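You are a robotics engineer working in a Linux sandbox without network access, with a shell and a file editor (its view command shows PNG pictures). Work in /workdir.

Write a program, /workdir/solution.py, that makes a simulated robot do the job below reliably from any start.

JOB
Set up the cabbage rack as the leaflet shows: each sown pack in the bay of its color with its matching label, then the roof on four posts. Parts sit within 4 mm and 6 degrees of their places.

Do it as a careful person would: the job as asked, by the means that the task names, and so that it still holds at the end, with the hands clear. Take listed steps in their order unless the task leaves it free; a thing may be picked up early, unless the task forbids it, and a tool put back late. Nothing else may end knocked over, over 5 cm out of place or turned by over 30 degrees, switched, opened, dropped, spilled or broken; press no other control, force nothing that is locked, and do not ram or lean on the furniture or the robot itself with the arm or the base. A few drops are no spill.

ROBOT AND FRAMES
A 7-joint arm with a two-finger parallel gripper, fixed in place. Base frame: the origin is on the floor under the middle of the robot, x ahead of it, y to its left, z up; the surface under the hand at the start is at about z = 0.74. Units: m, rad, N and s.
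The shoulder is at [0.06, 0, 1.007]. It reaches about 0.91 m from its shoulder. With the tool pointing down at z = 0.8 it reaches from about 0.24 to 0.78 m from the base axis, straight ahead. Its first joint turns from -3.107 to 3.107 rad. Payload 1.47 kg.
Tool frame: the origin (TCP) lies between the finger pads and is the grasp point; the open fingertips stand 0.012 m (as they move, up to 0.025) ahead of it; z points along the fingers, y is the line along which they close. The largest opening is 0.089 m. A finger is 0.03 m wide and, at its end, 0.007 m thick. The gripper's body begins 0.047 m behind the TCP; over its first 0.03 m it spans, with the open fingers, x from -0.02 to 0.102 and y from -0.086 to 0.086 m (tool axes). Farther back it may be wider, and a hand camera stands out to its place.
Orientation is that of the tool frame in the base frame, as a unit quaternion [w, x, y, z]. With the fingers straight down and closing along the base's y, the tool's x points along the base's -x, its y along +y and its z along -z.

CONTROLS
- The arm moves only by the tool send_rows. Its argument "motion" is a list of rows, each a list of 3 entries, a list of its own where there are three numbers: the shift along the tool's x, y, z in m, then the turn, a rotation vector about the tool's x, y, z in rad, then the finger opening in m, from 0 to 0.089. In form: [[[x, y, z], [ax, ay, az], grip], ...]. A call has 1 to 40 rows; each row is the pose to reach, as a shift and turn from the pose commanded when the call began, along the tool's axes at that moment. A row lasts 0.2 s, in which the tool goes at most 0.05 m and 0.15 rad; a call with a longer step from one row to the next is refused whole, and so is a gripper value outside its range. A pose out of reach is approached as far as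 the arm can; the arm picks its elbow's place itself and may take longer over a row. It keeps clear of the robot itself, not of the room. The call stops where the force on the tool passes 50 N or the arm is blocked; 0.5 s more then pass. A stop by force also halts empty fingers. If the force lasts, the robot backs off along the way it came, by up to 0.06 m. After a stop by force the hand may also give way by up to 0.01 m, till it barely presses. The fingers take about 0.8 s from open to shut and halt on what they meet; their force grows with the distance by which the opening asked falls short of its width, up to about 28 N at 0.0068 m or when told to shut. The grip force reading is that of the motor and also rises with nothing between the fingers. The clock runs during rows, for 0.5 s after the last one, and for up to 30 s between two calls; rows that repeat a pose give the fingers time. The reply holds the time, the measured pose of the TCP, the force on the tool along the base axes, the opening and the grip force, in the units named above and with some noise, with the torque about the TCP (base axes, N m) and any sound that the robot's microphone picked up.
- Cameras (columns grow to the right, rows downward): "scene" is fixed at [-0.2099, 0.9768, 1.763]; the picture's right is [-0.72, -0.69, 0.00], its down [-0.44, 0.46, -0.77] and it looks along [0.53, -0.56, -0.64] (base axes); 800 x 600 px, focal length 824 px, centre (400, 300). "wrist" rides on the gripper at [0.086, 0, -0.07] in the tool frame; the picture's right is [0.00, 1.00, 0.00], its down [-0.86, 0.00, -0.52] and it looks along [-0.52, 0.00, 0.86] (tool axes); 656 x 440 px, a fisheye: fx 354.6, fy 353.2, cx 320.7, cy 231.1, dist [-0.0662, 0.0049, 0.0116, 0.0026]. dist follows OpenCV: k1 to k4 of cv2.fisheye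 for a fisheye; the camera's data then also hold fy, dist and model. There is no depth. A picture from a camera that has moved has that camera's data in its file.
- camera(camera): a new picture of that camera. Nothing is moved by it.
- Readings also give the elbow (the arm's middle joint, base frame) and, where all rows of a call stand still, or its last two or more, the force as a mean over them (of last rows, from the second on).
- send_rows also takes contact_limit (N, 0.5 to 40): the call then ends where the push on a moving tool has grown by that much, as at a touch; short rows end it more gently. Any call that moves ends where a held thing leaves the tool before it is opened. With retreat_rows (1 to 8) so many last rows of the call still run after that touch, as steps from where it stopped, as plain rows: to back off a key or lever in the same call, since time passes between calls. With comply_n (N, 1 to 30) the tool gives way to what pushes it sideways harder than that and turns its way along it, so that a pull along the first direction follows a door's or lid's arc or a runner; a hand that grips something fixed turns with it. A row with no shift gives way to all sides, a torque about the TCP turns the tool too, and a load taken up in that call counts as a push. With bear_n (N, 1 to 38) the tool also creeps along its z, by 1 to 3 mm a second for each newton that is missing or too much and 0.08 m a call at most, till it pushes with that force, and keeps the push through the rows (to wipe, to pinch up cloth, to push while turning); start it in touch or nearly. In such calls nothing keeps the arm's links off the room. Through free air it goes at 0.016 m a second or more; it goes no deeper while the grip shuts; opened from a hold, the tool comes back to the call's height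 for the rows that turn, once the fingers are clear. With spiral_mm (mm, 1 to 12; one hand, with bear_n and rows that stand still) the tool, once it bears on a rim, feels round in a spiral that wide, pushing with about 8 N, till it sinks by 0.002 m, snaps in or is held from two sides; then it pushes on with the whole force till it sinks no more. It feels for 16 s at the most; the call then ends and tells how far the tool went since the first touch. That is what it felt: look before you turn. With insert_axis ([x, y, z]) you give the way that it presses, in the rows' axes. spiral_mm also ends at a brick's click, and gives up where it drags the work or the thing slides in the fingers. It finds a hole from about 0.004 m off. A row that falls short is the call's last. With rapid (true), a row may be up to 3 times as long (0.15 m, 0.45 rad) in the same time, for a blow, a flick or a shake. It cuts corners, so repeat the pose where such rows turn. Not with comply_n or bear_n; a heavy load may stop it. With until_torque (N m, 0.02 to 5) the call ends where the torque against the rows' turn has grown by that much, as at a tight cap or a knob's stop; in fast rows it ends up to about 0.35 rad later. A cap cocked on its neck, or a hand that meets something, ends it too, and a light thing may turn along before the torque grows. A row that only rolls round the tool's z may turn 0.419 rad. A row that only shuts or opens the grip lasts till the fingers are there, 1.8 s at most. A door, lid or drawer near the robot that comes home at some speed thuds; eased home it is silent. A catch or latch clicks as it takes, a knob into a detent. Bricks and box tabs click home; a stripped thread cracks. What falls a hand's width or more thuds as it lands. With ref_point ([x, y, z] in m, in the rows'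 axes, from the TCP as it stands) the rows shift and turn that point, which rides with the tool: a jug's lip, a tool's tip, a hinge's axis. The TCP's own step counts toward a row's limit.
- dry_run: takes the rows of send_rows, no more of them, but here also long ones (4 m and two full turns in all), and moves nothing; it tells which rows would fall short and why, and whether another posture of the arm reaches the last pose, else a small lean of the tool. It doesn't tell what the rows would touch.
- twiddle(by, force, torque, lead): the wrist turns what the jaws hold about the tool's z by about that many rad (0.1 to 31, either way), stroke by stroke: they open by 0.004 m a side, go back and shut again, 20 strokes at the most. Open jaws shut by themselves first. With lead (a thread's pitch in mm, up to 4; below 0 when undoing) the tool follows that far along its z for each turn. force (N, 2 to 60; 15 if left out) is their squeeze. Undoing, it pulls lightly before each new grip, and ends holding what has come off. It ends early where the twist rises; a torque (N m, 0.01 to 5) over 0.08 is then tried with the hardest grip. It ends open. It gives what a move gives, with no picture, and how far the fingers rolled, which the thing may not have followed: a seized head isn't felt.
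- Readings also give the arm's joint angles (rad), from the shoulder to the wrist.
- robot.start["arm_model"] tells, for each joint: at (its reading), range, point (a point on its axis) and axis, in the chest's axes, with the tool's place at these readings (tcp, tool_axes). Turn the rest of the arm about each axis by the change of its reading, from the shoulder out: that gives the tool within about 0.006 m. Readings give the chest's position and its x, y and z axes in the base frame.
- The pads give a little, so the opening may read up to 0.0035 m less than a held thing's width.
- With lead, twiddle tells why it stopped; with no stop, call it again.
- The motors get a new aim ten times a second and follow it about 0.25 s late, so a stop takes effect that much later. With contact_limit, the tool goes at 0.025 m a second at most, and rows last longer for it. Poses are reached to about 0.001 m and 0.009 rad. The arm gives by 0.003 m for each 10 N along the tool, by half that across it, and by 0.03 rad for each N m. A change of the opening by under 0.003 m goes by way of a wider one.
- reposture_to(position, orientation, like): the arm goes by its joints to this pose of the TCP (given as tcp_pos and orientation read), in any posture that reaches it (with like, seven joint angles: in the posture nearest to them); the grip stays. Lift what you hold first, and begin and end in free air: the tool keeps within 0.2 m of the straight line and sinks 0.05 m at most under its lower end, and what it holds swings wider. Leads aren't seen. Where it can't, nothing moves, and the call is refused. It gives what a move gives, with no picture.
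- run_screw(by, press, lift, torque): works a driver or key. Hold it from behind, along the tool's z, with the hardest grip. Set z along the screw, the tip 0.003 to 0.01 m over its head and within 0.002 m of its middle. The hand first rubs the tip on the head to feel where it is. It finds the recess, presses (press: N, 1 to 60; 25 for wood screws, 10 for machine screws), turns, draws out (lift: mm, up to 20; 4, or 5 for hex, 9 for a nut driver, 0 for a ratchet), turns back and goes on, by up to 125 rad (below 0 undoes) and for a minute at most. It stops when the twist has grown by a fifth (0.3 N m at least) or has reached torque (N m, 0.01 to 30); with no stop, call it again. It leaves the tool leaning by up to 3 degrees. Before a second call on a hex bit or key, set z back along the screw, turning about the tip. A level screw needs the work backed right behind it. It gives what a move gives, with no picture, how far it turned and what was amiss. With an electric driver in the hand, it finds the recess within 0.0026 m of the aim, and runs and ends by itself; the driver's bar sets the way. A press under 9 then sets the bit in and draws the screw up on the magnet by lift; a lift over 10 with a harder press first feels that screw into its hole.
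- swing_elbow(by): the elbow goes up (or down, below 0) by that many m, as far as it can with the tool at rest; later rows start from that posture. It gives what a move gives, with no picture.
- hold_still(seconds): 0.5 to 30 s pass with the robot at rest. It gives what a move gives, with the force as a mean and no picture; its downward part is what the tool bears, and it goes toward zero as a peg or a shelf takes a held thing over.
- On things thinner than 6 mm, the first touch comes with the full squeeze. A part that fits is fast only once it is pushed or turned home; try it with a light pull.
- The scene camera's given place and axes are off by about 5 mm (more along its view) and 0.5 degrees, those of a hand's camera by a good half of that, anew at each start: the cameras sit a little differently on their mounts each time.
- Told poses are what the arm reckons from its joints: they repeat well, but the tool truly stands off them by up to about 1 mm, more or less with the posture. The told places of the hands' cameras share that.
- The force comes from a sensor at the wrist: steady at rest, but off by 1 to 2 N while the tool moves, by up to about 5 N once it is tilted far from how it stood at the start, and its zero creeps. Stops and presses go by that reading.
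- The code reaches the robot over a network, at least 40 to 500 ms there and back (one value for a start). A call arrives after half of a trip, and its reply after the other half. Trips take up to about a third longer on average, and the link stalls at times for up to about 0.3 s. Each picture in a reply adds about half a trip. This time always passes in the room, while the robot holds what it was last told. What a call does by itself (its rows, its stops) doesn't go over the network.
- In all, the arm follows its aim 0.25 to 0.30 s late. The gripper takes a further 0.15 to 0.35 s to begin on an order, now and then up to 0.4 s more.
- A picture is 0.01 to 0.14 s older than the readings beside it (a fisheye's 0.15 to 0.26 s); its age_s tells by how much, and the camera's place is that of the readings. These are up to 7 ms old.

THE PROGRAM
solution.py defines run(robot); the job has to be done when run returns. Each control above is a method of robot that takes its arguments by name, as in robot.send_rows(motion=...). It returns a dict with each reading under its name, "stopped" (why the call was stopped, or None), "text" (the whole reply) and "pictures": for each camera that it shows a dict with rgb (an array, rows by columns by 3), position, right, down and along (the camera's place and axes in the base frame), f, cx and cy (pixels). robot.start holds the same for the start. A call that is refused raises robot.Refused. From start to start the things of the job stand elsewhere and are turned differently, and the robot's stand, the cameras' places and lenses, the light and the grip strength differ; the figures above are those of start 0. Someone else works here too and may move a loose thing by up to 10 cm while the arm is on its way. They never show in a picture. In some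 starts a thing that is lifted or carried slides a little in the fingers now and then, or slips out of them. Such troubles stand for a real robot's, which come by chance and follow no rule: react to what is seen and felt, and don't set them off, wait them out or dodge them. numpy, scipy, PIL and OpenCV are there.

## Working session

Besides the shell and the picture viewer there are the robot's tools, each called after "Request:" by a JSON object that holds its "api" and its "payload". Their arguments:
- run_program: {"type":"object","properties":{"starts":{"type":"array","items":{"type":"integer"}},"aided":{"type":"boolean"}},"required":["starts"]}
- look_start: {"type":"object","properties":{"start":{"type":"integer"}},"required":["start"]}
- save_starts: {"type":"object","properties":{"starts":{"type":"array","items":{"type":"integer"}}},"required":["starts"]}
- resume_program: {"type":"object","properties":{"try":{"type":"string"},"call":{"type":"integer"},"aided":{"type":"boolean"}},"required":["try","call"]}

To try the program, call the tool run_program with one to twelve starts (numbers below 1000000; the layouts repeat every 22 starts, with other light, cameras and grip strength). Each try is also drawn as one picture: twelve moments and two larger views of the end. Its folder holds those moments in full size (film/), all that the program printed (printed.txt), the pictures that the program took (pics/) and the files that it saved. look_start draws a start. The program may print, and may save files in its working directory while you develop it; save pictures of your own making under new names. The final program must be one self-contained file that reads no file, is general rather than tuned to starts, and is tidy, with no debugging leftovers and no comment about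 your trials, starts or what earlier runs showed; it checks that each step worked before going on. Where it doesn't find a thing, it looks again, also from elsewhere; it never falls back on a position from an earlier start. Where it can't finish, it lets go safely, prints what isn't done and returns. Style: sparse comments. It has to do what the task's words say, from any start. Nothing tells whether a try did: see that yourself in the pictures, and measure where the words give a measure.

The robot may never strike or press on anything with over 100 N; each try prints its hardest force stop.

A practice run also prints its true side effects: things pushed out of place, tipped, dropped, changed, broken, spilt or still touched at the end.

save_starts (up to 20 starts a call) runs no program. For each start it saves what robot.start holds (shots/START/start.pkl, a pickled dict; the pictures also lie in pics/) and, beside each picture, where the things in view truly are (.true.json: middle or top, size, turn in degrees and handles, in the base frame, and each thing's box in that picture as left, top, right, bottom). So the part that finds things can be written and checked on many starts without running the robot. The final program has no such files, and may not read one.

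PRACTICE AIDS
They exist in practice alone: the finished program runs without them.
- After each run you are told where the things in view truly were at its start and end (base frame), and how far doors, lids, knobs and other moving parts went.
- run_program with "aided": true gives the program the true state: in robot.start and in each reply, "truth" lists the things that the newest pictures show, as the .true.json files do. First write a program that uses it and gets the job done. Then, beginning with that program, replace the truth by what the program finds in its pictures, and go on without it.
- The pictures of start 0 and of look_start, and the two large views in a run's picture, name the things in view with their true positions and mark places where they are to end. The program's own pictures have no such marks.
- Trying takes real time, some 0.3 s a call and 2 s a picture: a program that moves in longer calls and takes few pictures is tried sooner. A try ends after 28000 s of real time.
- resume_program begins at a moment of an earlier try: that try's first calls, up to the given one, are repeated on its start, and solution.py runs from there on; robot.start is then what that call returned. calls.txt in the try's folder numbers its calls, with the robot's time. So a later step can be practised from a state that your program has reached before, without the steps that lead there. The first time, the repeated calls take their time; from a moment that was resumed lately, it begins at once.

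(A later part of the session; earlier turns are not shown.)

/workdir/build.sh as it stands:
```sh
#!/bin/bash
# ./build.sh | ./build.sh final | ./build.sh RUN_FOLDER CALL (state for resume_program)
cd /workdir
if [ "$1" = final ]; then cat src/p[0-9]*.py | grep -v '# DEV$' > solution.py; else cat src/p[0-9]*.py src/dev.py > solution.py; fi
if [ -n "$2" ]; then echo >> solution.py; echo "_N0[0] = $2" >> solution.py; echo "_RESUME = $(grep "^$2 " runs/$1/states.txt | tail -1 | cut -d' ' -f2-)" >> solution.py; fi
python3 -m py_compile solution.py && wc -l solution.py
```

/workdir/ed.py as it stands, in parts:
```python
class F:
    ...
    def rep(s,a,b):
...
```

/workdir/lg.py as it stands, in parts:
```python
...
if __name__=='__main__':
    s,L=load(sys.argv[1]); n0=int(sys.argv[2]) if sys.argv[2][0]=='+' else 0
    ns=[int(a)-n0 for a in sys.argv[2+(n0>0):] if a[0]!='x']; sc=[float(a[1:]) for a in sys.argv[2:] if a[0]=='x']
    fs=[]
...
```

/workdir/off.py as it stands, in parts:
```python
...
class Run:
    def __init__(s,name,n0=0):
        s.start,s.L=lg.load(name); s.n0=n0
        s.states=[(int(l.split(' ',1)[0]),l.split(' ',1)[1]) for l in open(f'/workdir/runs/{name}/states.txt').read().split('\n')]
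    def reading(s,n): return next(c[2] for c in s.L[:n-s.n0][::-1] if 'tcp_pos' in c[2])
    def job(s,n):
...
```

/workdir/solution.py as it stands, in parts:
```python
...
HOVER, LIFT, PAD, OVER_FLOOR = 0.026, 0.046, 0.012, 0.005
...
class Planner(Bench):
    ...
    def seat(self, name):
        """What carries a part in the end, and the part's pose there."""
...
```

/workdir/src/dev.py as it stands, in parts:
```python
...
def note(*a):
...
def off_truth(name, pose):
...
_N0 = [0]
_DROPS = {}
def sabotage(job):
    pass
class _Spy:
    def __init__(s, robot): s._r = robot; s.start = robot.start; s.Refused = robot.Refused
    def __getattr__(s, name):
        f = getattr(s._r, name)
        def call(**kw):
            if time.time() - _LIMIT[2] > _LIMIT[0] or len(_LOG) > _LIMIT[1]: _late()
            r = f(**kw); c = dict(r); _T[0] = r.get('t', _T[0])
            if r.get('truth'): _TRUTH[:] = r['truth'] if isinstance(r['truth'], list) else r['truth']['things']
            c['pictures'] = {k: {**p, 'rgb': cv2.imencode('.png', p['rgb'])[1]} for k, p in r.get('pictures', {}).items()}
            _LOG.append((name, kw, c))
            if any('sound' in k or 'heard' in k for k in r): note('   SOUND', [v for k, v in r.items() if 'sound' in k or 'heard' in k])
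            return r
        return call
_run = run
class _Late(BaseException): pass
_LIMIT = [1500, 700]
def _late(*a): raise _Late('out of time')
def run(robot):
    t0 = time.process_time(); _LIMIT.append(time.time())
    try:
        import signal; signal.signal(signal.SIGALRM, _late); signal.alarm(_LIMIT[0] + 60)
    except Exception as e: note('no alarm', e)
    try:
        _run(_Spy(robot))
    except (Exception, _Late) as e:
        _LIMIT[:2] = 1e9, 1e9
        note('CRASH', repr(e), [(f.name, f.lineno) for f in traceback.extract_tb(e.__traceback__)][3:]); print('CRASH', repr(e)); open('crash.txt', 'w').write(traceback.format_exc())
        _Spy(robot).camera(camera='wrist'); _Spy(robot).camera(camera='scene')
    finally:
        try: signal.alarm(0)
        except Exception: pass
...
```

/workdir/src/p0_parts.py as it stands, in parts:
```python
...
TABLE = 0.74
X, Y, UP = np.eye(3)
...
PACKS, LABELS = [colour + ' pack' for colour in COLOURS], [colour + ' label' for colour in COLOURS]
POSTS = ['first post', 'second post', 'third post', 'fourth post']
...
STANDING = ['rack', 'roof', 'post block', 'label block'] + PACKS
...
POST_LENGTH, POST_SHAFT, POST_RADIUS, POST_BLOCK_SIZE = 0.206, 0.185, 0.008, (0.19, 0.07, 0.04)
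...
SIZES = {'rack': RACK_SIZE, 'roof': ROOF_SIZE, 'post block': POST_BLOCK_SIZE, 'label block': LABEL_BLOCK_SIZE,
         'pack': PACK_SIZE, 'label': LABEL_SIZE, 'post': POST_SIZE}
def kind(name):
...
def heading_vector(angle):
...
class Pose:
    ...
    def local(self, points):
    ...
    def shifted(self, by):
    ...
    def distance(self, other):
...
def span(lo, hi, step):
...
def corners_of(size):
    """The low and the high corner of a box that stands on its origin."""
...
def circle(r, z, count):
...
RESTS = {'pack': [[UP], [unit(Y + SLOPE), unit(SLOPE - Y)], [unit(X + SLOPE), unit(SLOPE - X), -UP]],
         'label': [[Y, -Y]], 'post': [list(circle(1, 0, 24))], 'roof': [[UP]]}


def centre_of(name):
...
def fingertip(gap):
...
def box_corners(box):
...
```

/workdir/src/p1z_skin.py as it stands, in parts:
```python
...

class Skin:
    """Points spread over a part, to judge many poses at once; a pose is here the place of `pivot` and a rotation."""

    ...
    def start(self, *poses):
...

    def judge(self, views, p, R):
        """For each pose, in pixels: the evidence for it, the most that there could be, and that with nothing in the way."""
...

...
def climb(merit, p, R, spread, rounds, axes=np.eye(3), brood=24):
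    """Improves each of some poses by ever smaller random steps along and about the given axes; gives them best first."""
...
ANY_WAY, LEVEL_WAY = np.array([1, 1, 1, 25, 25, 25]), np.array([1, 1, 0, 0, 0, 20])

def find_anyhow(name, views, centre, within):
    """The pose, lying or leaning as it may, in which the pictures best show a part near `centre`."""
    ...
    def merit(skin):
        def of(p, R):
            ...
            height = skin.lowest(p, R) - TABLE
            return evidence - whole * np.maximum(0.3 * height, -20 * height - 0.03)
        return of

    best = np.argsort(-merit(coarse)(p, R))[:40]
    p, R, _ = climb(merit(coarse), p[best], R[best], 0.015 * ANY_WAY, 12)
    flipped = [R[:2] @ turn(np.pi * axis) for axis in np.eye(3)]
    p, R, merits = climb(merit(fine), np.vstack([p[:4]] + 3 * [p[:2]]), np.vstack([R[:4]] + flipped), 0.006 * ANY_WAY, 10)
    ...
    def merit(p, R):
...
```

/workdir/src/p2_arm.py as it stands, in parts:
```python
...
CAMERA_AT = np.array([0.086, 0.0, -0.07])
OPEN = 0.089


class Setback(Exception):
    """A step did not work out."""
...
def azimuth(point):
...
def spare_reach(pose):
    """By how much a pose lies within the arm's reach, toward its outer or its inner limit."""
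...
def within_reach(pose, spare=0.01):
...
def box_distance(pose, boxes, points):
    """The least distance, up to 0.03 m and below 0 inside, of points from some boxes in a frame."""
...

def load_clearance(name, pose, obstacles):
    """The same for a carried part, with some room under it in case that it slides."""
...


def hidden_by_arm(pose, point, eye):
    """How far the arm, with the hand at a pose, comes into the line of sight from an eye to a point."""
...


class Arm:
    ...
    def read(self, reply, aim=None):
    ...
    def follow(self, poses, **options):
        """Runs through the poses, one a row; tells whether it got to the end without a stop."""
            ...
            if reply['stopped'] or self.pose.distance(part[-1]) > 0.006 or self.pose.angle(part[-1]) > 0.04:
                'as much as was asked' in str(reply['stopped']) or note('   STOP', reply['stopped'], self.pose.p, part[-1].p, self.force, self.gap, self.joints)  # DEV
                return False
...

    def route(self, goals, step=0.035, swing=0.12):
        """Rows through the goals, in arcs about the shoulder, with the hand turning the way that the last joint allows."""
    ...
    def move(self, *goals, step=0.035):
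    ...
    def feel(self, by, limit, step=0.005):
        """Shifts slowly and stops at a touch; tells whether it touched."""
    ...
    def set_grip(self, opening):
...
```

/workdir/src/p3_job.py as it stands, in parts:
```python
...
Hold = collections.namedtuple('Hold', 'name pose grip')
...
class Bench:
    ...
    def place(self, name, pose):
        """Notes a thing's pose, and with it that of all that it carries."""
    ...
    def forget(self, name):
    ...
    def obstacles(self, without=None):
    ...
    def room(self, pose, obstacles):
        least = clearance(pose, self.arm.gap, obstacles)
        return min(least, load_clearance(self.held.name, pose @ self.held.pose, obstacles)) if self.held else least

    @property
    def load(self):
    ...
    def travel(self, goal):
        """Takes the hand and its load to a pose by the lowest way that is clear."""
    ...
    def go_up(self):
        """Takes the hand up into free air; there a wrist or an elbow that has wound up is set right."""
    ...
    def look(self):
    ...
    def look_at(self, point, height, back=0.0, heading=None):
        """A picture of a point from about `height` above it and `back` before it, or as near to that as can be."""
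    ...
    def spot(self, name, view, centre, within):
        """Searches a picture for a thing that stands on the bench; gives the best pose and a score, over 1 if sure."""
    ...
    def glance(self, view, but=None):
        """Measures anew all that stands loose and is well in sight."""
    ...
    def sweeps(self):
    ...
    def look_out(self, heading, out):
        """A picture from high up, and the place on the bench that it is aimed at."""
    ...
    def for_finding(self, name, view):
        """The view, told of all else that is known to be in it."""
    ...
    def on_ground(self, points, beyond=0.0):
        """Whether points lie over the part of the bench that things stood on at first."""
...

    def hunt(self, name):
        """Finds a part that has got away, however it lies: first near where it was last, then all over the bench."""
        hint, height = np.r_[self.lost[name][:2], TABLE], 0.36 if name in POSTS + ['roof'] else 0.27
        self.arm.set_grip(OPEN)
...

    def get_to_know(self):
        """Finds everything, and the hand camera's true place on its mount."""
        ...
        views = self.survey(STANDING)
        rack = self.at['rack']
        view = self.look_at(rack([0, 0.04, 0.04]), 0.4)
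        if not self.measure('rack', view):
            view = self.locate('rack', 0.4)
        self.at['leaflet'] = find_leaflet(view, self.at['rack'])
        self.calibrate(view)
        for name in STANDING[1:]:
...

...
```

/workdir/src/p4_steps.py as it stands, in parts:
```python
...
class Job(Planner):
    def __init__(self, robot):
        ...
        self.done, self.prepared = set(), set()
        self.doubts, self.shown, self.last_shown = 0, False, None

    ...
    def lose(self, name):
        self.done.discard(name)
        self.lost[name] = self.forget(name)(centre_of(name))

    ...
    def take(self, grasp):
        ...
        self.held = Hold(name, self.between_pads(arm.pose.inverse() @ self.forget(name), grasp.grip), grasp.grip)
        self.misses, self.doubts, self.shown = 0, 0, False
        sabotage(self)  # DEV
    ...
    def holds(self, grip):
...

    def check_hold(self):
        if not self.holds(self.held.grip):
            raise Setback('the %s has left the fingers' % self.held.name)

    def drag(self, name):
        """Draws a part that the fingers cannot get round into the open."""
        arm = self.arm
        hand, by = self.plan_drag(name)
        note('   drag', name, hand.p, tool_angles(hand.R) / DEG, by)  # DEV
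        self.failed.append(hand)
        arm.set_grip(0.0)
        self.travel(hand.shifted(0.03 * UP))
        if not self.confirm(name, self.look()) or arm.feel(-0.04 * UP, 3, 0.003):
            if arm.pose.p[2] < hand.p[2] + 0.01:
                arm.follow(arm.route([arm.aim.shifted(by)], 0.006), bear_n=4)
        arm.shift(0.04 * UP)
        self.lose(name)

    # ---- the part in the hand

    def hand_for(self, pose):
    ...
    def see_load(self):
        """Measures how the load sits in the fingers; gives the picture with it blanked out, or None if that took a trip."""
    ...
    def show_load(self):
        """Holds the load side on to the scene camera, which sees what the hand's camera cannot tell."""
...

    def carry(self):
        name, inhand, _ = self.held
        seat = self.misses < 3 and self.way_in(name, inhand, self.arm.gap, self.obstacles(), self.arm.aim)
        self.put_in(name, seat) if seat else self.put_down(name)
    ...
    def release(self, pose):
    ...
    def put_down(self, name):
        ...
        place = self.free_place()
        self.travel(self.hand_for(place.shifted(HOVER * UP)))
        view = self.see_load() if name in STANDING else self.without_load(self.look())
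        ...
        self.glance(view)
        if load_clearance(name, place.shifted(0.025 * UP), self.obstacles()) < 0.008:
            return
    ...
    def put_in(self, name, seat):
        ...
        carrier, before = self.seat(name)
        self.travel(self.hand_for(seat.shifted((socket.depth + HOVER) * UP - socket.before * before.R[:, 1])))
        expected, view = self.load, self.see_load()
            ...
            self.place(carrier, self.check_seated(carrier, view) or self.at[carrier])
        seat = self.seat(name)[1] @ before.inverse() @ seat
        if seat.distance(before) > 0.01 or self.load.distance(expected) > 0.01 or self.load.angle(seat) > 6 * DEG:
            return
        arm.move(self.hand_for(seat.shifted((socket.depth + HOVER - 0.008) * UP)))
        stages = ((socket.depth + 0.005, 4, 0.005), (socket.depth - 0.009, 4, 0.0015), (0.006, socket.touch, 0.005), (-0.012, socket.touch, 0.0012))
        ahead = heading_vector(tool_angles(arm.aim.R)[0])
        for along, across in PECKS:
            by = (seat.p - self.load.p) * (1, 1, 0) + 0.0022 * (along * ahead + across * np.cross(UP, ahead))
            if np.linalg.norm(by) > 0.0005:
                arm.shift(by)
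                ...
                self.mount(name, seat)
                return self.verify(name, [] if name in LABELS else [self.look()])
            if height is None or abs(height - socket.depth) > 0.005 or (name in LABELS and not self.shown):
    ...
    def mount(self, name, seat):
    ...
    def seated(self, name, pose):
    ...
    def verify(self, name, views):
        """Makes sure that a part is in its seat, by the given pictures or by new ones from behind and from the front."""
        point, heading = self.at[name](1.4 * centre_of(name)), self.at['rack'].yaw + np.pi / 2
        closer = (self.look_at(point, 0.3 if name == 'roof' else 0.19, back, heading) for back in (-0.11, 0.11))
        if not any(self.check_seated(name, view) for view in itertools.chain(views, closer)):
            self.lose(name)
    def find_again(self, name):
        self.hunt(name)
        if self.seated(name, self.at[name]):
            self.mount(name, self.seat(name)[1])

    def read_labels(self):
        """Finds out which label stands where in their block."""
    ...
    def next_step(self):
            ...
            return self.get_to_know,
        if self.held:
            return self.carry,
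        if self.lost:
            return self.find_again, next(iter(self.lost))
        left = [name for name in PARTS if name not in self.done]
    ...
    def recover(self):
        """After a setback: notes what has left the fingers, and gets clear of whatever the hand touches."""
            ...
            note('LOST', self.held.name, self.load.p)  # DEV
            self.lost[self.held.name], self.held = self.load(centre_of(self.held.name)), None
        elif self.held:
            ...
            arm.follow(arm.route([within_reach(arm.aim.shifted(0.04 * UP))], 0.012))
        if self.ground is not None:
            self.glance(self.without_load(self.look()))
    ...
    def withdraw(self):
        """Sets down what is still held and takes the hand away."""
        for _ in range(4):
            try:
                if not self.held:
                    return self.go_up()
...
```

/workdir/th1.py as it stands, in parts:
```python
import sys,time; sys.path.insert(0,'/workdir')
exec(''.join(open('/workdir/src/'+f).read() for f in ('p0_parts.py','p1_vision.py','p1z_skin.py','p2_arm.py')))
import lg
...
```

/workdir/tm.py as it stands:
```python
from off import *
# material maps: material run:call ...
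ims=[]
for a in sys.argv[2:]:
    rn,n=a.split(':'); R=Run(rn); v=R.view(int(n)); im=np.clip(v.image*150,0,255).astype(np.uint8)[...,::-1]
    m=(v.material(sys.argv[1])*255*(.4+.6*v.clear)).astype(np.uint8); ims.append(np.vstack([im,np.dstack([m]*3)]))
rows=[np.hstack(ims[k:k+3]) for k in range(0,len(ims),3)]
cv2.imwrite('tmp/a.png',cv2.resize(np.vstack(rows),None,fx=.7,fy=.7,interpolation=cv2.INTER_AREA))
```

View /workdir/tmp/a.png

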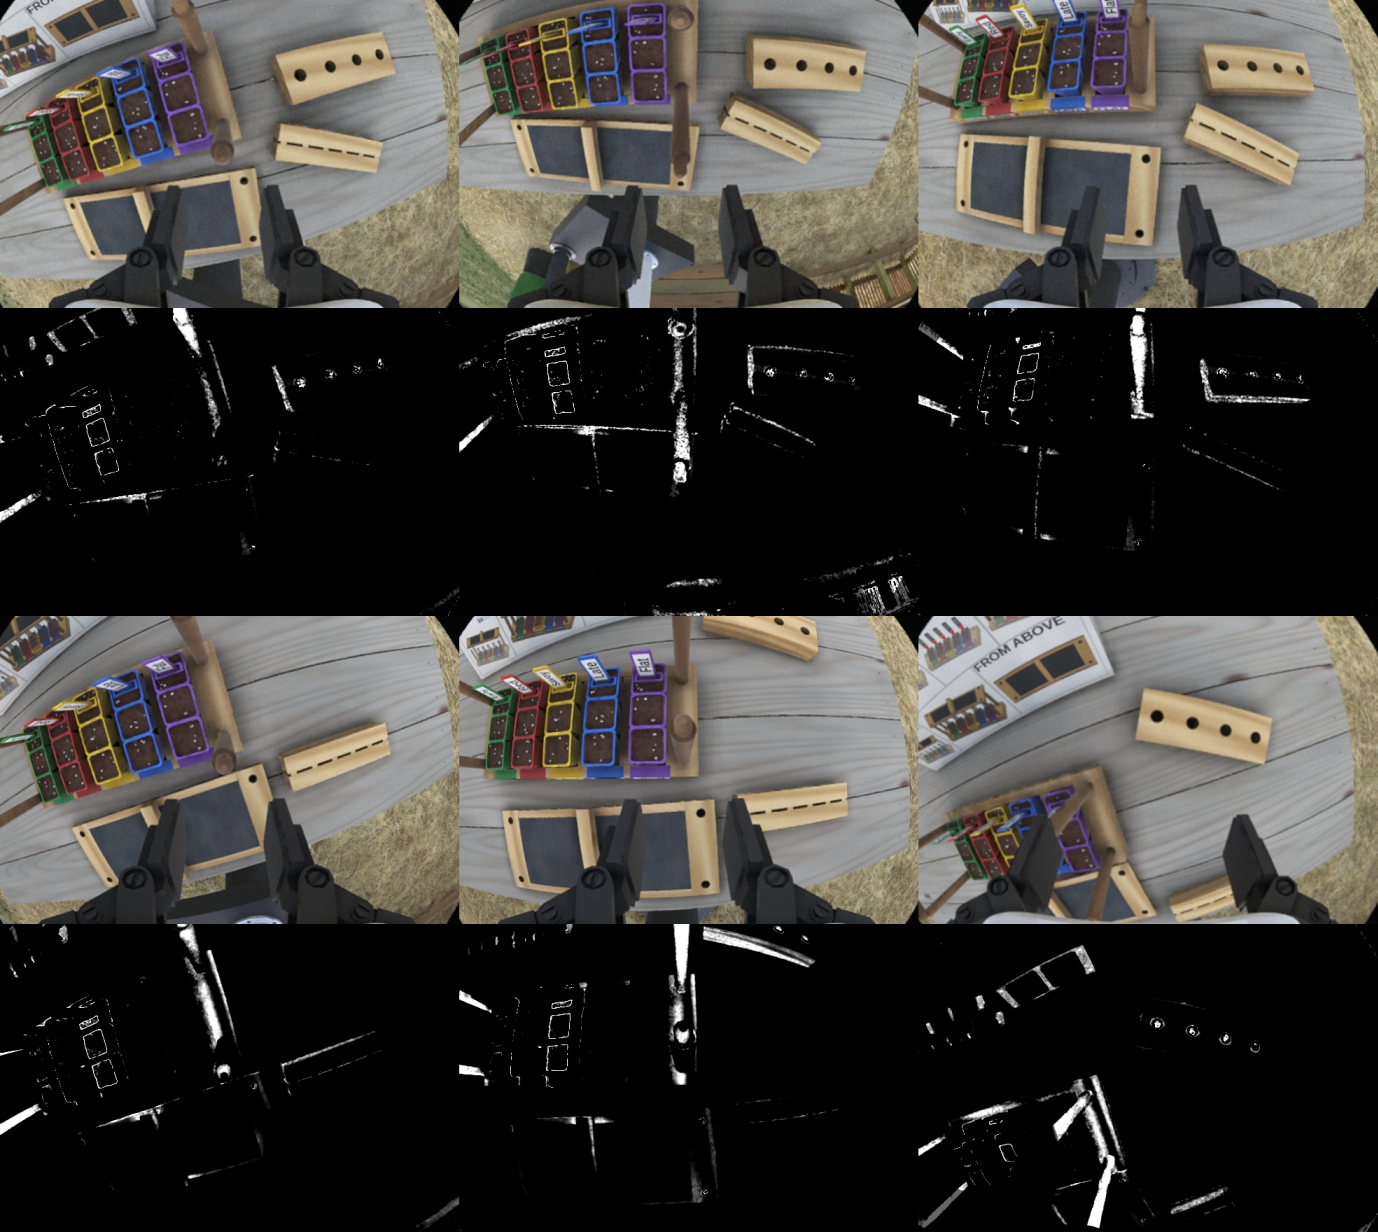

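```bash
cd /workdir
cat > e1.py <<'E'
from ed import F
with F('p0_parts.py') as f:
    f.rep("""         'label': [[Y, -Y]], 'post': [list(circle(1, 0, 24))], 'roof': [[UP]]}
""","""         'label': [[Y, -Y]], 'post': [list(circle(1, 0, 24))], 'roof': [[UP]]}
HIGHEST_REST = {'pack': 0.065, 'label': 0.002, 'post': 0.008, 'roof': 0.03}
""")
with F('p1z_skin.py') as f:
    f.rep('''    def judge(self, views, p, R):''','''    def afloat(self, p, R, relief):
        """By how much each pose stays over all that is on a height map."""
        at = p[:, None] + np.vstack([self.corners, self.patches[0][1][::4]]) @ R.transpose(0, 2, 1)
        return (at[..., 2] - relief[cell_of(at)]).min(axis=1)

    def judge(self, views, p, R):''')
    f.rep('''class Skin:
''','''def cell_of(points):
    return tuple(np.clip(points[..., k] / 0.005 + 250, 0, 499).astype(int) for k in (0, 1))


def relief_of(points):
    relief = np.zeros((500, 500), np.float32)
    np.maximum.at(relief, cell_of(points), points[:, 2])
    return cv2.dilate(relief, np.ones((5, 5)))


class Skin:
''')
    f.rep("def find_anyhow(name, views, centre, within):","def find_anyhow(name, views, centre, within, relief, guesses):")
    f.rep('''            return evidence - whole * np.maximum(0.3 * height, -20 * height - 0.03)
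        return of

    best = np.argsort(-merit(coarse)(p, R))[:40]
    p, R, _ = climb(merit(coarse), p[best], R[best], 0.015 * ANY_WAY, 12)
''','''            unsupported = np.minimum(p[:, 2] - TABLE - HIGHEST_REST[kind(name)], skin.afloat(p, R, relief)) - 0.003
            return evidence - whole * (np.maximum(0.3 * height, -20 * height - 0.03) + 20 * np.maximum(unsupported, 0))
        return of

    best = np.argsort(-merit(coarse)(p, R))[:40]
    p, R = (np.vstack([drawn[best], guessed]) for drawn, guessed in zip((p, R), coarse.start(*guesses)))
    p, R, _ = climb(merit(coarse), p, R, 0.015 * ANY_WAY, 12)
''')
with F('p2_arm.py') as f:
    f.rep("OPEN = 0.089\n","OPEN = 0.089\nSAG = collections.defaultdict(lambda: 0.012, post=0.05)\n")
    f.span('def load_clearance','def hidden_by_arm','''def load_clearance(name, pose, obstacles, sag=0.0):
    """The same for a carried part, with some room under it in case that it slides."""
    box = corners_of(SIZES[kind(name)]) - np.outer((sag * max(pose.R[2, 2], 0), 0), UP)
    return min(box_distance(pose, box[None], obstacles), pose(box_corners(box))[:, 2].min() - TABLE)


''')
with F('p3_job.py') as f:
    f.rep("        return min(least, load_clearance(self.held.name, pose @ self.held.pose, obstacles)) if self.held else least\n",
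"""        if self.held:
            least = min(least, load_clearance(self.held.name, pose @ self.held.pose, obstacles, SAG[kind(self.held.name)]))
        return least
""")
    f.span("        hint, height = np.r_[self.lost[name][:2], TABLE]","    def get_to_know","""        hint, height = np.r_[self.lost[name](centre_of(name))[:2], TABLE], 0.36 if name in POSTS + ['roof'] else 0.27
        self.arm.set_grip(OPEN)

        def find(views, centre, within):
            views = [self.for_finding(name, view) for view in views]
            pose, likeness = find_anyhow(name, views, centre, within, relief_of(self.obstacles()), [self.lost[name], *guesses])
            note('   hunted' if len(views) > 1 else '   hunt', name, likeness, pose(centre_of(name)), pose.R[2], off_truth(name, pose))  # DEV
            return pose, likeness * self.on_ground([pose.p], 0.2)

        for sweep in [None] + self.sweeps()[:7]:
            view, centre = self.look_out(*sweep) if sweep else (self.look_at(hint, height + 0.08), hint)
            within = 0.36 if sweep else 0.25
            if name in STANDING:
                pose, score = self.spot(name, view, centre, within)
                if score > 1:
                    return pose, False
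            pose, likeness = find([view], centre, within)
            if likeness > 0.22:
                centre, guesses = np.r_[pose(centre_of(name))[:2], TABLE], [pose, *guesses]
                aside = 0.09 * heading_vector(azimuth(centre) + np.pi / 2)
                views = [self.look_at(centre + k * aside, height, back, azimuth(centre)) for k, back in ((-1, -0.03), (0, 0.11), (1, -0.03))]
                for view in views:
                    self.glance(view)
                pose, likeness = find(views, centre, 0.12)
                if likeness > 0.35:
                    return pose, True
        raise Setback('the %s is not to be found' % name)

""")
    f.rep('''    def hunt(self, name):
        """Finds a part that has got away, however it lies: first near where it was last, then all over the bench."""''',
'''    def hunt(self, name, guesses):
        """The pose of a part that has got away, and whether it has fallen; looks near where it was last, then all over."""''')
with F('p4_steps.py') as f:
    f.rep("self.doubts, self.shown, self.last_shown = 0, False, None","self.doubts, self.shown, self.last_shown, self.upset, self.origin = 0, False, None, False, None")
    f.rep("self.lost[name] = self.forget(name)(centre_of(name))","self.lost[name] = self.forget(name)")
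    f.rep("self.misses, self.doubts, self.shown = 0, 0, False","self.misses, self.doubts, self.shown, self.upset, self.origin = 0, 0, False, False, pose")
    f.span("    def check_hold(self):","    def drag","""    def check_hold(self):
        name, inhand, grip = self.held
        if not self.holds(grip):
            raise Setback('the %s has left the fingers' % name)
        slid = POST_SHAFT - inhand.local([0, 0, fingertip(0)])[2]
        if name in POSTS and self.arm.gap < 0.8 * grip.width and slid > 0.012:
            self.held = Hold(name, inhand @ Pose(-(slid + 0.004) * UP), grip)
            raise Setback('the %s has slid down to its tenon' % name)

""")
    f.rep('''    def carry(self):
        name, inhand, _ = self.held
''','''    def bring(self, pose):
        """Carries the load to a pose; it comes from above, as it may have slid on the way."""
        hand = self.hand_for(pose)
        self.travel(within_reach(hand.shifted((SAG[kind(self.held.name)] - SAG['pack']) * UP), min(0.004, spare_reach(hand))))
        self.check_hold()
        if self.arm.aim.distance(hand) > 0.005:
            self.arm.move(hand)

    def carry(self):
        self.check_hold()
        name, inhand, _ = self.held
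        if self.upset:
            self.upset = False
            return self.see_load() if name in STANDING else self.show_load()
''')
    f.rep("        self.travel(self.hand_for(place.shifted(HOVER * UP)))","        self.bring(place.shifted(HOVER * UP))")
    f.rep("        if load_clearance(name, place.shifted(0.025 * UP), self.obstacles()) < 0.008:","        if load_clearance(name, place.shifted(0.012 * UP), self.obstacles()) < 0.008:")
    f.rep("        self.travel(self.hand_for(seat.shifted((socket.depth + HOVER) * UP - socket.before * before.R[:, 1])))","        self.bring(seat.shifted((socket.depth + HOVER) * UP - socket.before * before.R[:, 1]))")
    f.rep("return self.verify(name, [] if name in LABELS else [self.look()])","return self.verify(name, [self.look()] if name in STANDING else [])")
    f.span("        point, heading = self.at[name](1.4","        if not any(self.check_seated","""        rack = self.at['rack']
        point, height, backs = self.at[name](1.4 * centre_of(name)), 0.19, (-0.11, 0.11)
        if name not in PACKS + LABELS:
            point, height, backs = rack.p + 0.1 * UP, 0.28, (0.0, 0.14)
        closer = (self.look_at(point, height, back, rack.yaw + np.pi / 2) for back in backs)
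""")
    f.rep("by the given pictures or by new ones from behind and from the front","by the given pictures or by new ones from two sides")
    f.span("        self.hunt(name)\n","    def read_labels","""        seat = self.seat(name)[1]
        self.at[name], fallen = self.hunt(name, [seat, self.origin or seat])
        del self.lost[name]
        if self.seated(name, self.at[name]):
            self.mount(name, seat)
        elif fallen:
            self.fallen.add(name)

""")
    f.span("            self.lost[self.held.name], self.held = self.load(centre_of","        if self.ground is not None:","""            self.lost[self.held.name], self.held = self.load, None
        elif self.held:
            self.misses, self.upset = self.misses + 1, True
        clear = within_reach(arm.pose.shifted(0.04 * UP))
        for _ in range(2):
            if arm.pose.p[2] < min(1.05, clear.p[2] - 0.01):
                arm.follow(arm.route([clear], 0.012))
""")
    f.span("        for _ in range(4):\n            try:\n                if not self.held","\n\ndef run","""        arm = self.arm
        for attempt in range(6):
            try:
                if not self.held:
                    return self.go_up()
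                if attempt < 3:
                    self.put_down(self.held.name)
                else:
                    arm.feel((TABLE - arm.pose.p[2]) * UP, 4)
                    self.release(self.load)
            except (Setback, self.robot.Refused):
                self.recover()
""")
with F('dev.py') as f:
    f.span("_DROPS = {}","class _Spy",'''_DROPS = {}
_ARMED = []
def sabotage(job):
    # _DROPS: {kind or name: [rows after the lift begins, or None], ...}, one entry for each first lift
    name = job.held.name; plan = _DROPS.get(kind(name), []); _ARMED.clear()
    if name not in _DROPS.setdefault('seen', []) and plan:
        _DROPS['seen'].append(name); k = plan.pop(0)
        if k is not None: _ARMED[:] = [k, job.arm.gap + .012]
def _plan_drops(robot):
    if not _SABOTAGE: return
    rng = np.random.default_rng(int(robot.start['pictures']['wrist']['rgb'].astype(int).sum()) + _SEED if 'wrist' in robot.start.get('pictures', {}) else _SEED)
    for what, (of, count) in _SABOTAGE.items():
        plan = [None] * of
        for k in rng.choice(of, count, replace=False): plan[k] = int(rng.integers(*_ROWS))
        _DROPS[what] = plan
    note('DROPS', _DROPS)
_SABOTAGE, _SEED, _ROWS = {}, 0, (5, 26)
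''')
    f.rep("            r = f(**kw); c = dict(r)","""            if _ARMED and name == 'send_rows':
                rows = kw['motion']; k = _ARMED[0]; _ARMED[0] -= len(rows)
                if 'contact_limit' in kw: _ARMED.clear()
                elif k < len(rows):
                    wide = _ARMED[1]; _ARMED.clear(); note('SABOTAGE row', k, 'of', len(rows))
                    call(motion=rows[:max(k - 1, 0)] + [[r[0], r[1], wide] for r in rows[max(k - 1, 0):k + 3]])
                    r = call(motion=3 * [[[0, 0, 0], [0, 0, 0], rows[0][2]]]); return {**r, 'stopped': 'sabotage'}
            r = f(**kw); c = dict(r)""")
    f.rep("        _run(_Spy(robot))","        _plan_drops(robot); _run(_Spy(robot))")
    f.rep("_LIMIT = [1500, 700]","_LIMIT = [2100, 800]")
with F('p2_arm.py') as f:
    f.rep("'as much as was asked' in str(reply['stopped'])","'contact_limit' in options and 'as much as was asked' in str(reply['stopped'])")
E
python3 e1.py && cat >> build.sh <<'E'
# SAB="{'post':(4,2)},seed,(lo,hi)" ./build.sh ... : deliberate drops (dev only)
if [ -n "$SAB" ]; then echo >> solution.py; echo "_SABOTAGE, _SEED, _ROWS = $SAB" >> solution.py; fi
E
./build.sh && grep -hE "^(30[3-9]) " runs/019_start2/notes.txt | cut -c1-200; python3 - <<'E'
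import sys; sys.path.insert(0,'/workdir')
import lg
s,L=lg.load('019_start2'); print(L[304][2]['stopped'], len(L[304][1]['motion']), L[304][2]['text'][:400])
E
grep -n "STEP prepare\|STEP pick" runs/019_start19/notes.txt | cut -c1-60 | tail -16
```

```text
2077 solution.py
303 614s    gripped roof 0.0201 [0 0.1 1] [-0.301 -0.0573 0.0993]
304 616s STEP carry
305 618s    STOP stopped in row 7: the held thing left the tool; the commanded pose is now the measured one [0.405 0.154 0.974] [0.639 0.131 1.02] [-0.6 -0.6 4] 0 [-0.113 -0.367 0.483 2.35 0.185 1.11 
305 618s SETBACK the arm was stopped on its way
306 620s LOST roof [0.404 0.154 0.93]
308 621s STEP find_again roof
stopped in row 7: the held thing left the tool; the commanded pose is now the measured one 18 t: 618.5
tcp_pos: [0.405, 0.1537, 0.9739]
orientation: [-0.002, 1.0, 0.015, 0.009]
ft_force: [-0.6, -0.6, 4.0]
torque: [0.13, -0.05, 0.0]
finger_gap: 0.0
gripper_force: 19.4
joint angles: [-0.113, -0.367, 0.483, 2.349, 0.185, 1.112, 0.232]
elbow: [0.001, 0.0309, 1.2971]
joints allow a turn about the tool's z of: [3.665, -3.491]
chest position: [-0.0005, -0.0, 1.0071]
chest axes: [[1.0, 0.0, 0.0006
28:52 128s STEP pick ['blue pack', 'green pack', 'yellow pac
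38:70 172s STEP pick ['green pack', 'yellow pack']
48:89 210s STEP pick ['yellow pack']
59:107 255s STEP prepare label
62:109 260s STEP pick ['red label', 'blue label', 'purple la
72:127 303s STEP pick ['blue label', 'purple label', 'green 
82:144 344s STEP pick ['purple label', 'green label', 'yello
92:161 386s STEP pick ['green label', 'yellow label']
103:179 433s STEP pick ['yellow label']
113:196 477s STEP prepare post
115:198 482s STEP pick ['first post', 'second post', 'third 
126:220 529s STEP pick ['second post', 'third post', 'fourth
136:239 571s STEP pick ['third post', 'fourth post']
148:267 631s STEP pick ['fourth post']
158:286 674s STEP prepare roof
175:290 681s STEP pick ['roof']
```

```bash
cd /workdir && SAB="{'post':(4,3),'roof':(1,1)},1,(5,26)" ./build.sh 019_start19 196
```

```text
2080 solution.py
```

Request:
{"api": "resume_program", "payload": {"try": "019_start19", "call": 196, "aided": true}}

```text
start 19: the program ran to its end; ended at 832 s after 152 calls; force stops 0; side effects: none; picture: runs/020_start19/film.png
truly, at the start (base frame, m): rack base middle [0.612, 0.099, 0.76], turned -90.0 degrees; green cell pack middle [0.61, 0.408, 0.769], turned -97.0 degrees; green stake label middle [0.493, -0.27, 0.796], turned -91.0 degrees; red cell pack middle [0.452, 0.329, 0.769], turned 74.0 degrees; red stake label middle [0.494, -0.174, 0.796], turned -91.0 degrees; yellow cell pack middle [0.593, 0.54, 0.769], turned 114.0 degrees; yellow stake label middle [0.492, -0.302, 0.796], turned -91.0 degrees; blue cell pack middle [0.597, 0.342, 0.769], turned 91.0 degrees; blue stake label middle [0.491, -0.206, 0.796], turned -91.0 degrees; purple cell pack middle [0.414, 0.505, 0.769], turned 11.0 degrees; purple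 stake label middle [0.491, -0.238, 0.796], turned -91.0 degrees; roof post middle [0.619, -0.201, 0.849], turned -104.0 degrees; roof post middle [0.607, -0.247, 0.849], turned -104.0 degrees; roof post middle [0.596, -0.294, 0.849], turned -104.0 degrees; roof post middle [0.584, -0.34, 0.849], turned -104.0 degrees; rack roof middle [0.431, 0.087, 0.757], turned -94.0 degrees
truly, at the end (base frame, m): rack base middle [0.612, 0.099, 0.76], turned -90.0 degrees; green cell pack middle [0.613, 0.214, 0.779], turned -90.0 degrees; green stake label middle [0.657, 0.212, 0.822], turned 90.0 degrees; red cell pack middle [0.613, 0.157, 0.779], turned -91.0 degrees; red stake label middle [0.657, 0.156, 0.822], turned -91.0 degrees; yellow cell pack middle [0.611, 0.099, 0.779], turned -89.0 degrees; yellow stake label middle [0.654, 0.101, 0.822], turned -90.0 degrees; blue cell pack middle [0.612, 0.04, 0.779], turned -90.0 degrees; blue stake label middle [0.655, 0.039, 0.822], turned -90.0 degrees; purple cell pack middle [0.612, -0.017, 0.779], turned -90.0 degrees; purple stake label middle [0.655, -0.016, 0.822], turned -90.0 degrees; roof post middle [0.498, -0.103, 0.748], turned 100.0 degrees; roof post middle [0.607, -0.247, 0.849], turned -104.0 degrees; roof post middle [0.596, -0.294, 0.849], turned -104.0 degrees; roof post middle [0.584, -0.34, 0.849], turned -104.0 degrees; rack roof middle [0.431, 0.087, 0.757], turned -94.0 degrees
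Not done: first post, second post, third post, fourth post, roof (the first post is not to be found).
```

```bash
cd /workdir; grep -vE "measure|seated .* True" runs/020_start19/notes.txt | cut -c1-200 | head -90
```

```text
196 0s DROPS {'post': [13, 9, 5, None], 'roof': [8]}
196 0s STEP prepare post
198 482s STEP pick ['first post', 'second post', 'third post', 'fourth post']
198 482s    plan first post 0 0.004 [-1.79 -3.1 164] [-44 16 -0] 0.016 False
204 496s    gripped first post 0.016 [-0.2 0.2 -0.1] [0.0378 -0.478 0.303]
205 498s STEP carry
205 498s SABOTAGE row 5 of 24
206 501s    SOUND ['thud, thud']
207 503s    STOP sabotage [0.566 -0.109 1.04] [0.637 0.255 1.01] [-0.2 0 -0.2] 0 [-0.216 -0.065 0.045 1.99 -0.138 0.967 0.49]
207 503s SETBACK the arm was stopped on its way
208 505s LOST first post [0.569 -0.111 0.875]
210 506s STEP find_again first post
213 512s    hunt first post 0.253 [0.584 -0.296 0.814] [-0.794 0.0419 0.606] T[-12.4 -1.8 -35.5 y4.5 t0]!tilt53
219 523s    hunted first post 0.113 [0.603 -0.266 0.762] [-0.546 0.819 -0.179] T[-3.9 -19.2 -86.8 y88.4 t0]!tilt100
221 530s    hunt first post 0.123 [0.633 0.0919 0.776] [-0.754 0.645 -0.126] T[134.8 194.9 28.2 y59.7 t90]!tilt97
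223 535s    hunt first post 0.0305 [0.432 0.0331 0.751] [0.871 -0.489 -0.0515] T[-66.0 136.1 3.5 y-53.8 t90]!tilt93
225 541s    hunt first post 0.272 [0.576 -0.303 0.81] [-0.718 -0.22 -0.66] T[-20.3 -8.9 -39.3 y34.9 t0]!tilt131
231 552s    hunted first post 0.128 [0.605 -0.264 0.763] [-0.489 -0.85 -0.197] T[-2.2 -16.6 -86.1 y74.8 t0]!tilt101
233 561s    hunt first post 0.108 [0.484 0.0174 0.752] [-0.259 -0.966 0] T[-14.3 120.4 3.8 y72.0 t90]
235 566s    hunt first post 0.154 [0.614 -0.051 0.798] [0.239 -0.822 0.517] T[116.2 52.0 50.4 y-14.7 t90]!tilt59
237 572s    hunt first post 0.2 [0.493 0.873 0.748] [-0.966 -0.259 0] T[-5.1 976.2 -0.3 y-10.6 t90]
239 580s    hunt first post 0.32 [0.609 -0.267 0.766] [-0.39 -0.904 0.175] T[1.5 -20.1 -82.8 y81.2 t0]!tilt80
245 591s    hunted first post 0.0884 [0.606 -0.263 0.762] [0.132 -0.976 -0.173] T[-1.1 -15.7 -87.1 y83.1 t0]!tilt100
245 591s SETBACK the first post is not to be found
248 598s STEP find_again first post
250 601s    hunt first post 0.132 [0.598 -0.275 0.763] [0.99 -0.0726 0.123] T[1.5 19.3 -86.1 y25.9 t0]!tilt83
252 606s    hunt first post 0.152 [0.616 0.0685 0.788] [-0.707 -0.707 0] T[118.4 171.5 40.5 y41.4 t90]
254 610s    hunt first post 0.0129 [0.632 0.0621 0.768] [0.0279 -0.981 0.195] T[133.9 165.1 19.8 y41.0 t90]!tilt79
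256 617s    hunt first post 0.243 [0.573 -0.0652 0.826] [0.0738 -0.596 0.8] T[75.2 37.8 78.3 y8.3 t90]!tilt37
262 627s    hunted first post 0.077 [0.608 0.0423 0.756] [-0.234 0.965 -0.121] T[109.7 145.3 8.5 y71.3 t90]!tilt97
264 634s    hunt first post 0.0844 [0.65 0.0914 0.769] [0.729 -0.636 -0.253] T[152.4 194.4 20.9 y-73.6 t90]!tilt105
266 639s    hunt first post 0.245 [0.586 -0.0544 0.828] [0.615 -0.0836 0.784] T[88.4 48.6 80.4 y-85.5 t90]!tilt38
272 649s    hunted first post 0.0726 [0.595 0.0414 0.759] [0.956 0.25 -0.154] T[96.5 144.4 11.4 y40.4 t90]!tilt99
274 658s    hunt first post 0.188 [0.501 0.876 0.748] [0.707 -0.707 -0] T[2.8 979.5 0.0 y-6.3 t90]
276 666s    hunt first post 0.369 [0.607 -0.265 0.766] [0.977 -0.141 -0.163] T[-0.2 -18.2 -82.5 y-52.3 t0]!tilt99
282 676s    hunted first post 0.0752 [0.606 -0.263 0.762] [-0.609 0.772 -0.181] T[-1.1 -16.2 -87.1 y89.1 t0]!tilt100
282 676s SETBACK the first post is not to be found
285 683s STEP find_again first post
287 686s    hunt first post 0.0712 [0.598 0.0405 0.762] [0.124 -0.975 -0.186] T[99.8 143.5 14.0 y79.6 t90]!tilt101
289 690s    hunt first post 0.121 [0.623 0.138 0.772] [0.917 -0.313 0.249] T[125.1 241.3 24.3 y69.0 t90]!tilt76
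291 694s    hunt first post 0.0558 [0.386 0.0191 0.753] [0.707 0.704 0.0684] T[-111.9 122.1 5.4 y-85.6 t90]!tilt86
293 701s    hunt first post 0.276 [0.606 -0.265 0.763] [-0.156 -0.985 -0.0739] T[-1.5 -17.8 -85.5 y82.4 t0]!tilt94
299 711s    hunted first post 0.0816 [0.605 -0.263 0.762] [0.203 -0.961 -0.19] T[-1.6 -16.3 -87.0 y83.8 t0]!tilt101
301 719s    hunt first post 0.103 [0.654 0.11 0.771] [0.73 0.642 -0.236] T[156.0 213.2 22.7 y-77.9 t90]!tilt104
303 724s    hunt first post 0.209 [0.601 -0.275 0.766] [0.0784 -0.995 0.0603] T[4.9 19.1 -83.2 y81.8 t0]!tilt87
305 730s    hunt first post 0.248 [0.518 0.873 0.748] [0.966 -0.259 0] T[20.0 975.8 -0.3 y-9.8 t90]
307 738s    hunt first post 0.379 [0.608 -0.265 0.768] [-0.396 -0.909 -0.129] T[0.5 -17.7 -81.3 y75.9 t0]!tilt97
313 749s    hunted first post 0.0932 [0.606 -0.265 0.763] [-0.562 -0.805 -0.19] T[-1.4 -17.8 -86.3 y72.4 t0]!tilt101
313 749s SETBACK the first post is not to be found
316 755s STEP find_again first post
318 758s    hunt first post 0.109 [0.611 -0.271 0.763] [-0.188 0.969 0.161] T[3.9 -24.2 -85.6 y73.4 t0]!tilt81
320 762s    hunt first post 0.101 [0.602 0.103 0.787] [0.966 0.259 -0] T[103.7 205.9 39.2 y61.0 t90]
322 767s    hunt first post 0.034 [0.362 0.0106 0.748] [-0.707 -0.707 0] T[-135.6 113.6 0.0 y75.6 t90]
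324 773s    hunt first post 0.285 [0.605 -0.265 0.763] [-0.431 -0.892 -0.137] T[-2.2 -17.9 -86.1 y78.6 t0]!tilt98
330 784s    hunted first post 0.0835 [0.605 -0.263 0.761] [-0.978 -0.12 -0.173] T[-1.6 -16.0 -88.4 y27.2 t0]!tilt100
332 792s    hunt first post 0.0884 [0.495 0.0158 0.748] [-0.707 -0.707 0] T[-2.6 118.8 0.0 y79.0 t90]
334 796s    hunt first post 0.183 [0.596 -0.0531 0.817] [0.462 -0.532 0.71] T[97.5 49.9 69.1 y-37.3 t90]!tilt45
336 803s    hunt first post 0.251 [0.48 0.872 0.748] [0.707 0.707 -0] T[-17.8 975.4 0.0 y-10.5 t90]
338 811s    hunt first post 0.356 [0.607 -0.263 0.765] [-0.607 -0.791 -0.0775] T[0.2 -16.3 -83.6 y78.3 t0]!tilt94
344 822s    hunted first post 0.0749 [0.606 -0.263 0.762] [0.936 -0.308 -0.171] T[-1.4 -15.9 -87.4 y-71.2 t0]!tilt100
344 822s SETBACK the first post is not to be found
348 832s rss 493 real 388
348 832s cpu 61.2
```

```bash
cd /workdir && sed -i 's/R=Run(rn); v=R.view/R=Run(rn); v=R.view/' tm.py && python3 - <<'E'
import re
s=open('/workdir/off.py').read()
s=s.replace("""        s.states=[(int""","""        s.states=[(int""").replace("    def reading(s,n)","        s.n0=s.states[0][0]\n    def reading(s,n)")
open('/workdir/off.py','w').write(s)
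s=open('/workdir/lg.py').read()
s=s.replace("n0=int(sys.argv[2]) if sys.argv[2][0]=='+' else 0","n0=int(open(f'/workdir/runs/{sys.argv[1]}/states.txt').read(10).split()[0])").replace("sys.argv[2+(n0>0):]","sys.argv[2:]")
open('/workdir/lg.py','w').write(s)
E
python3 tm.py post 020_start19:213 020_start19:215 020_start19:217 020_start19:221 020_start19:225 020_start19:233
```

```text
(no output)
```

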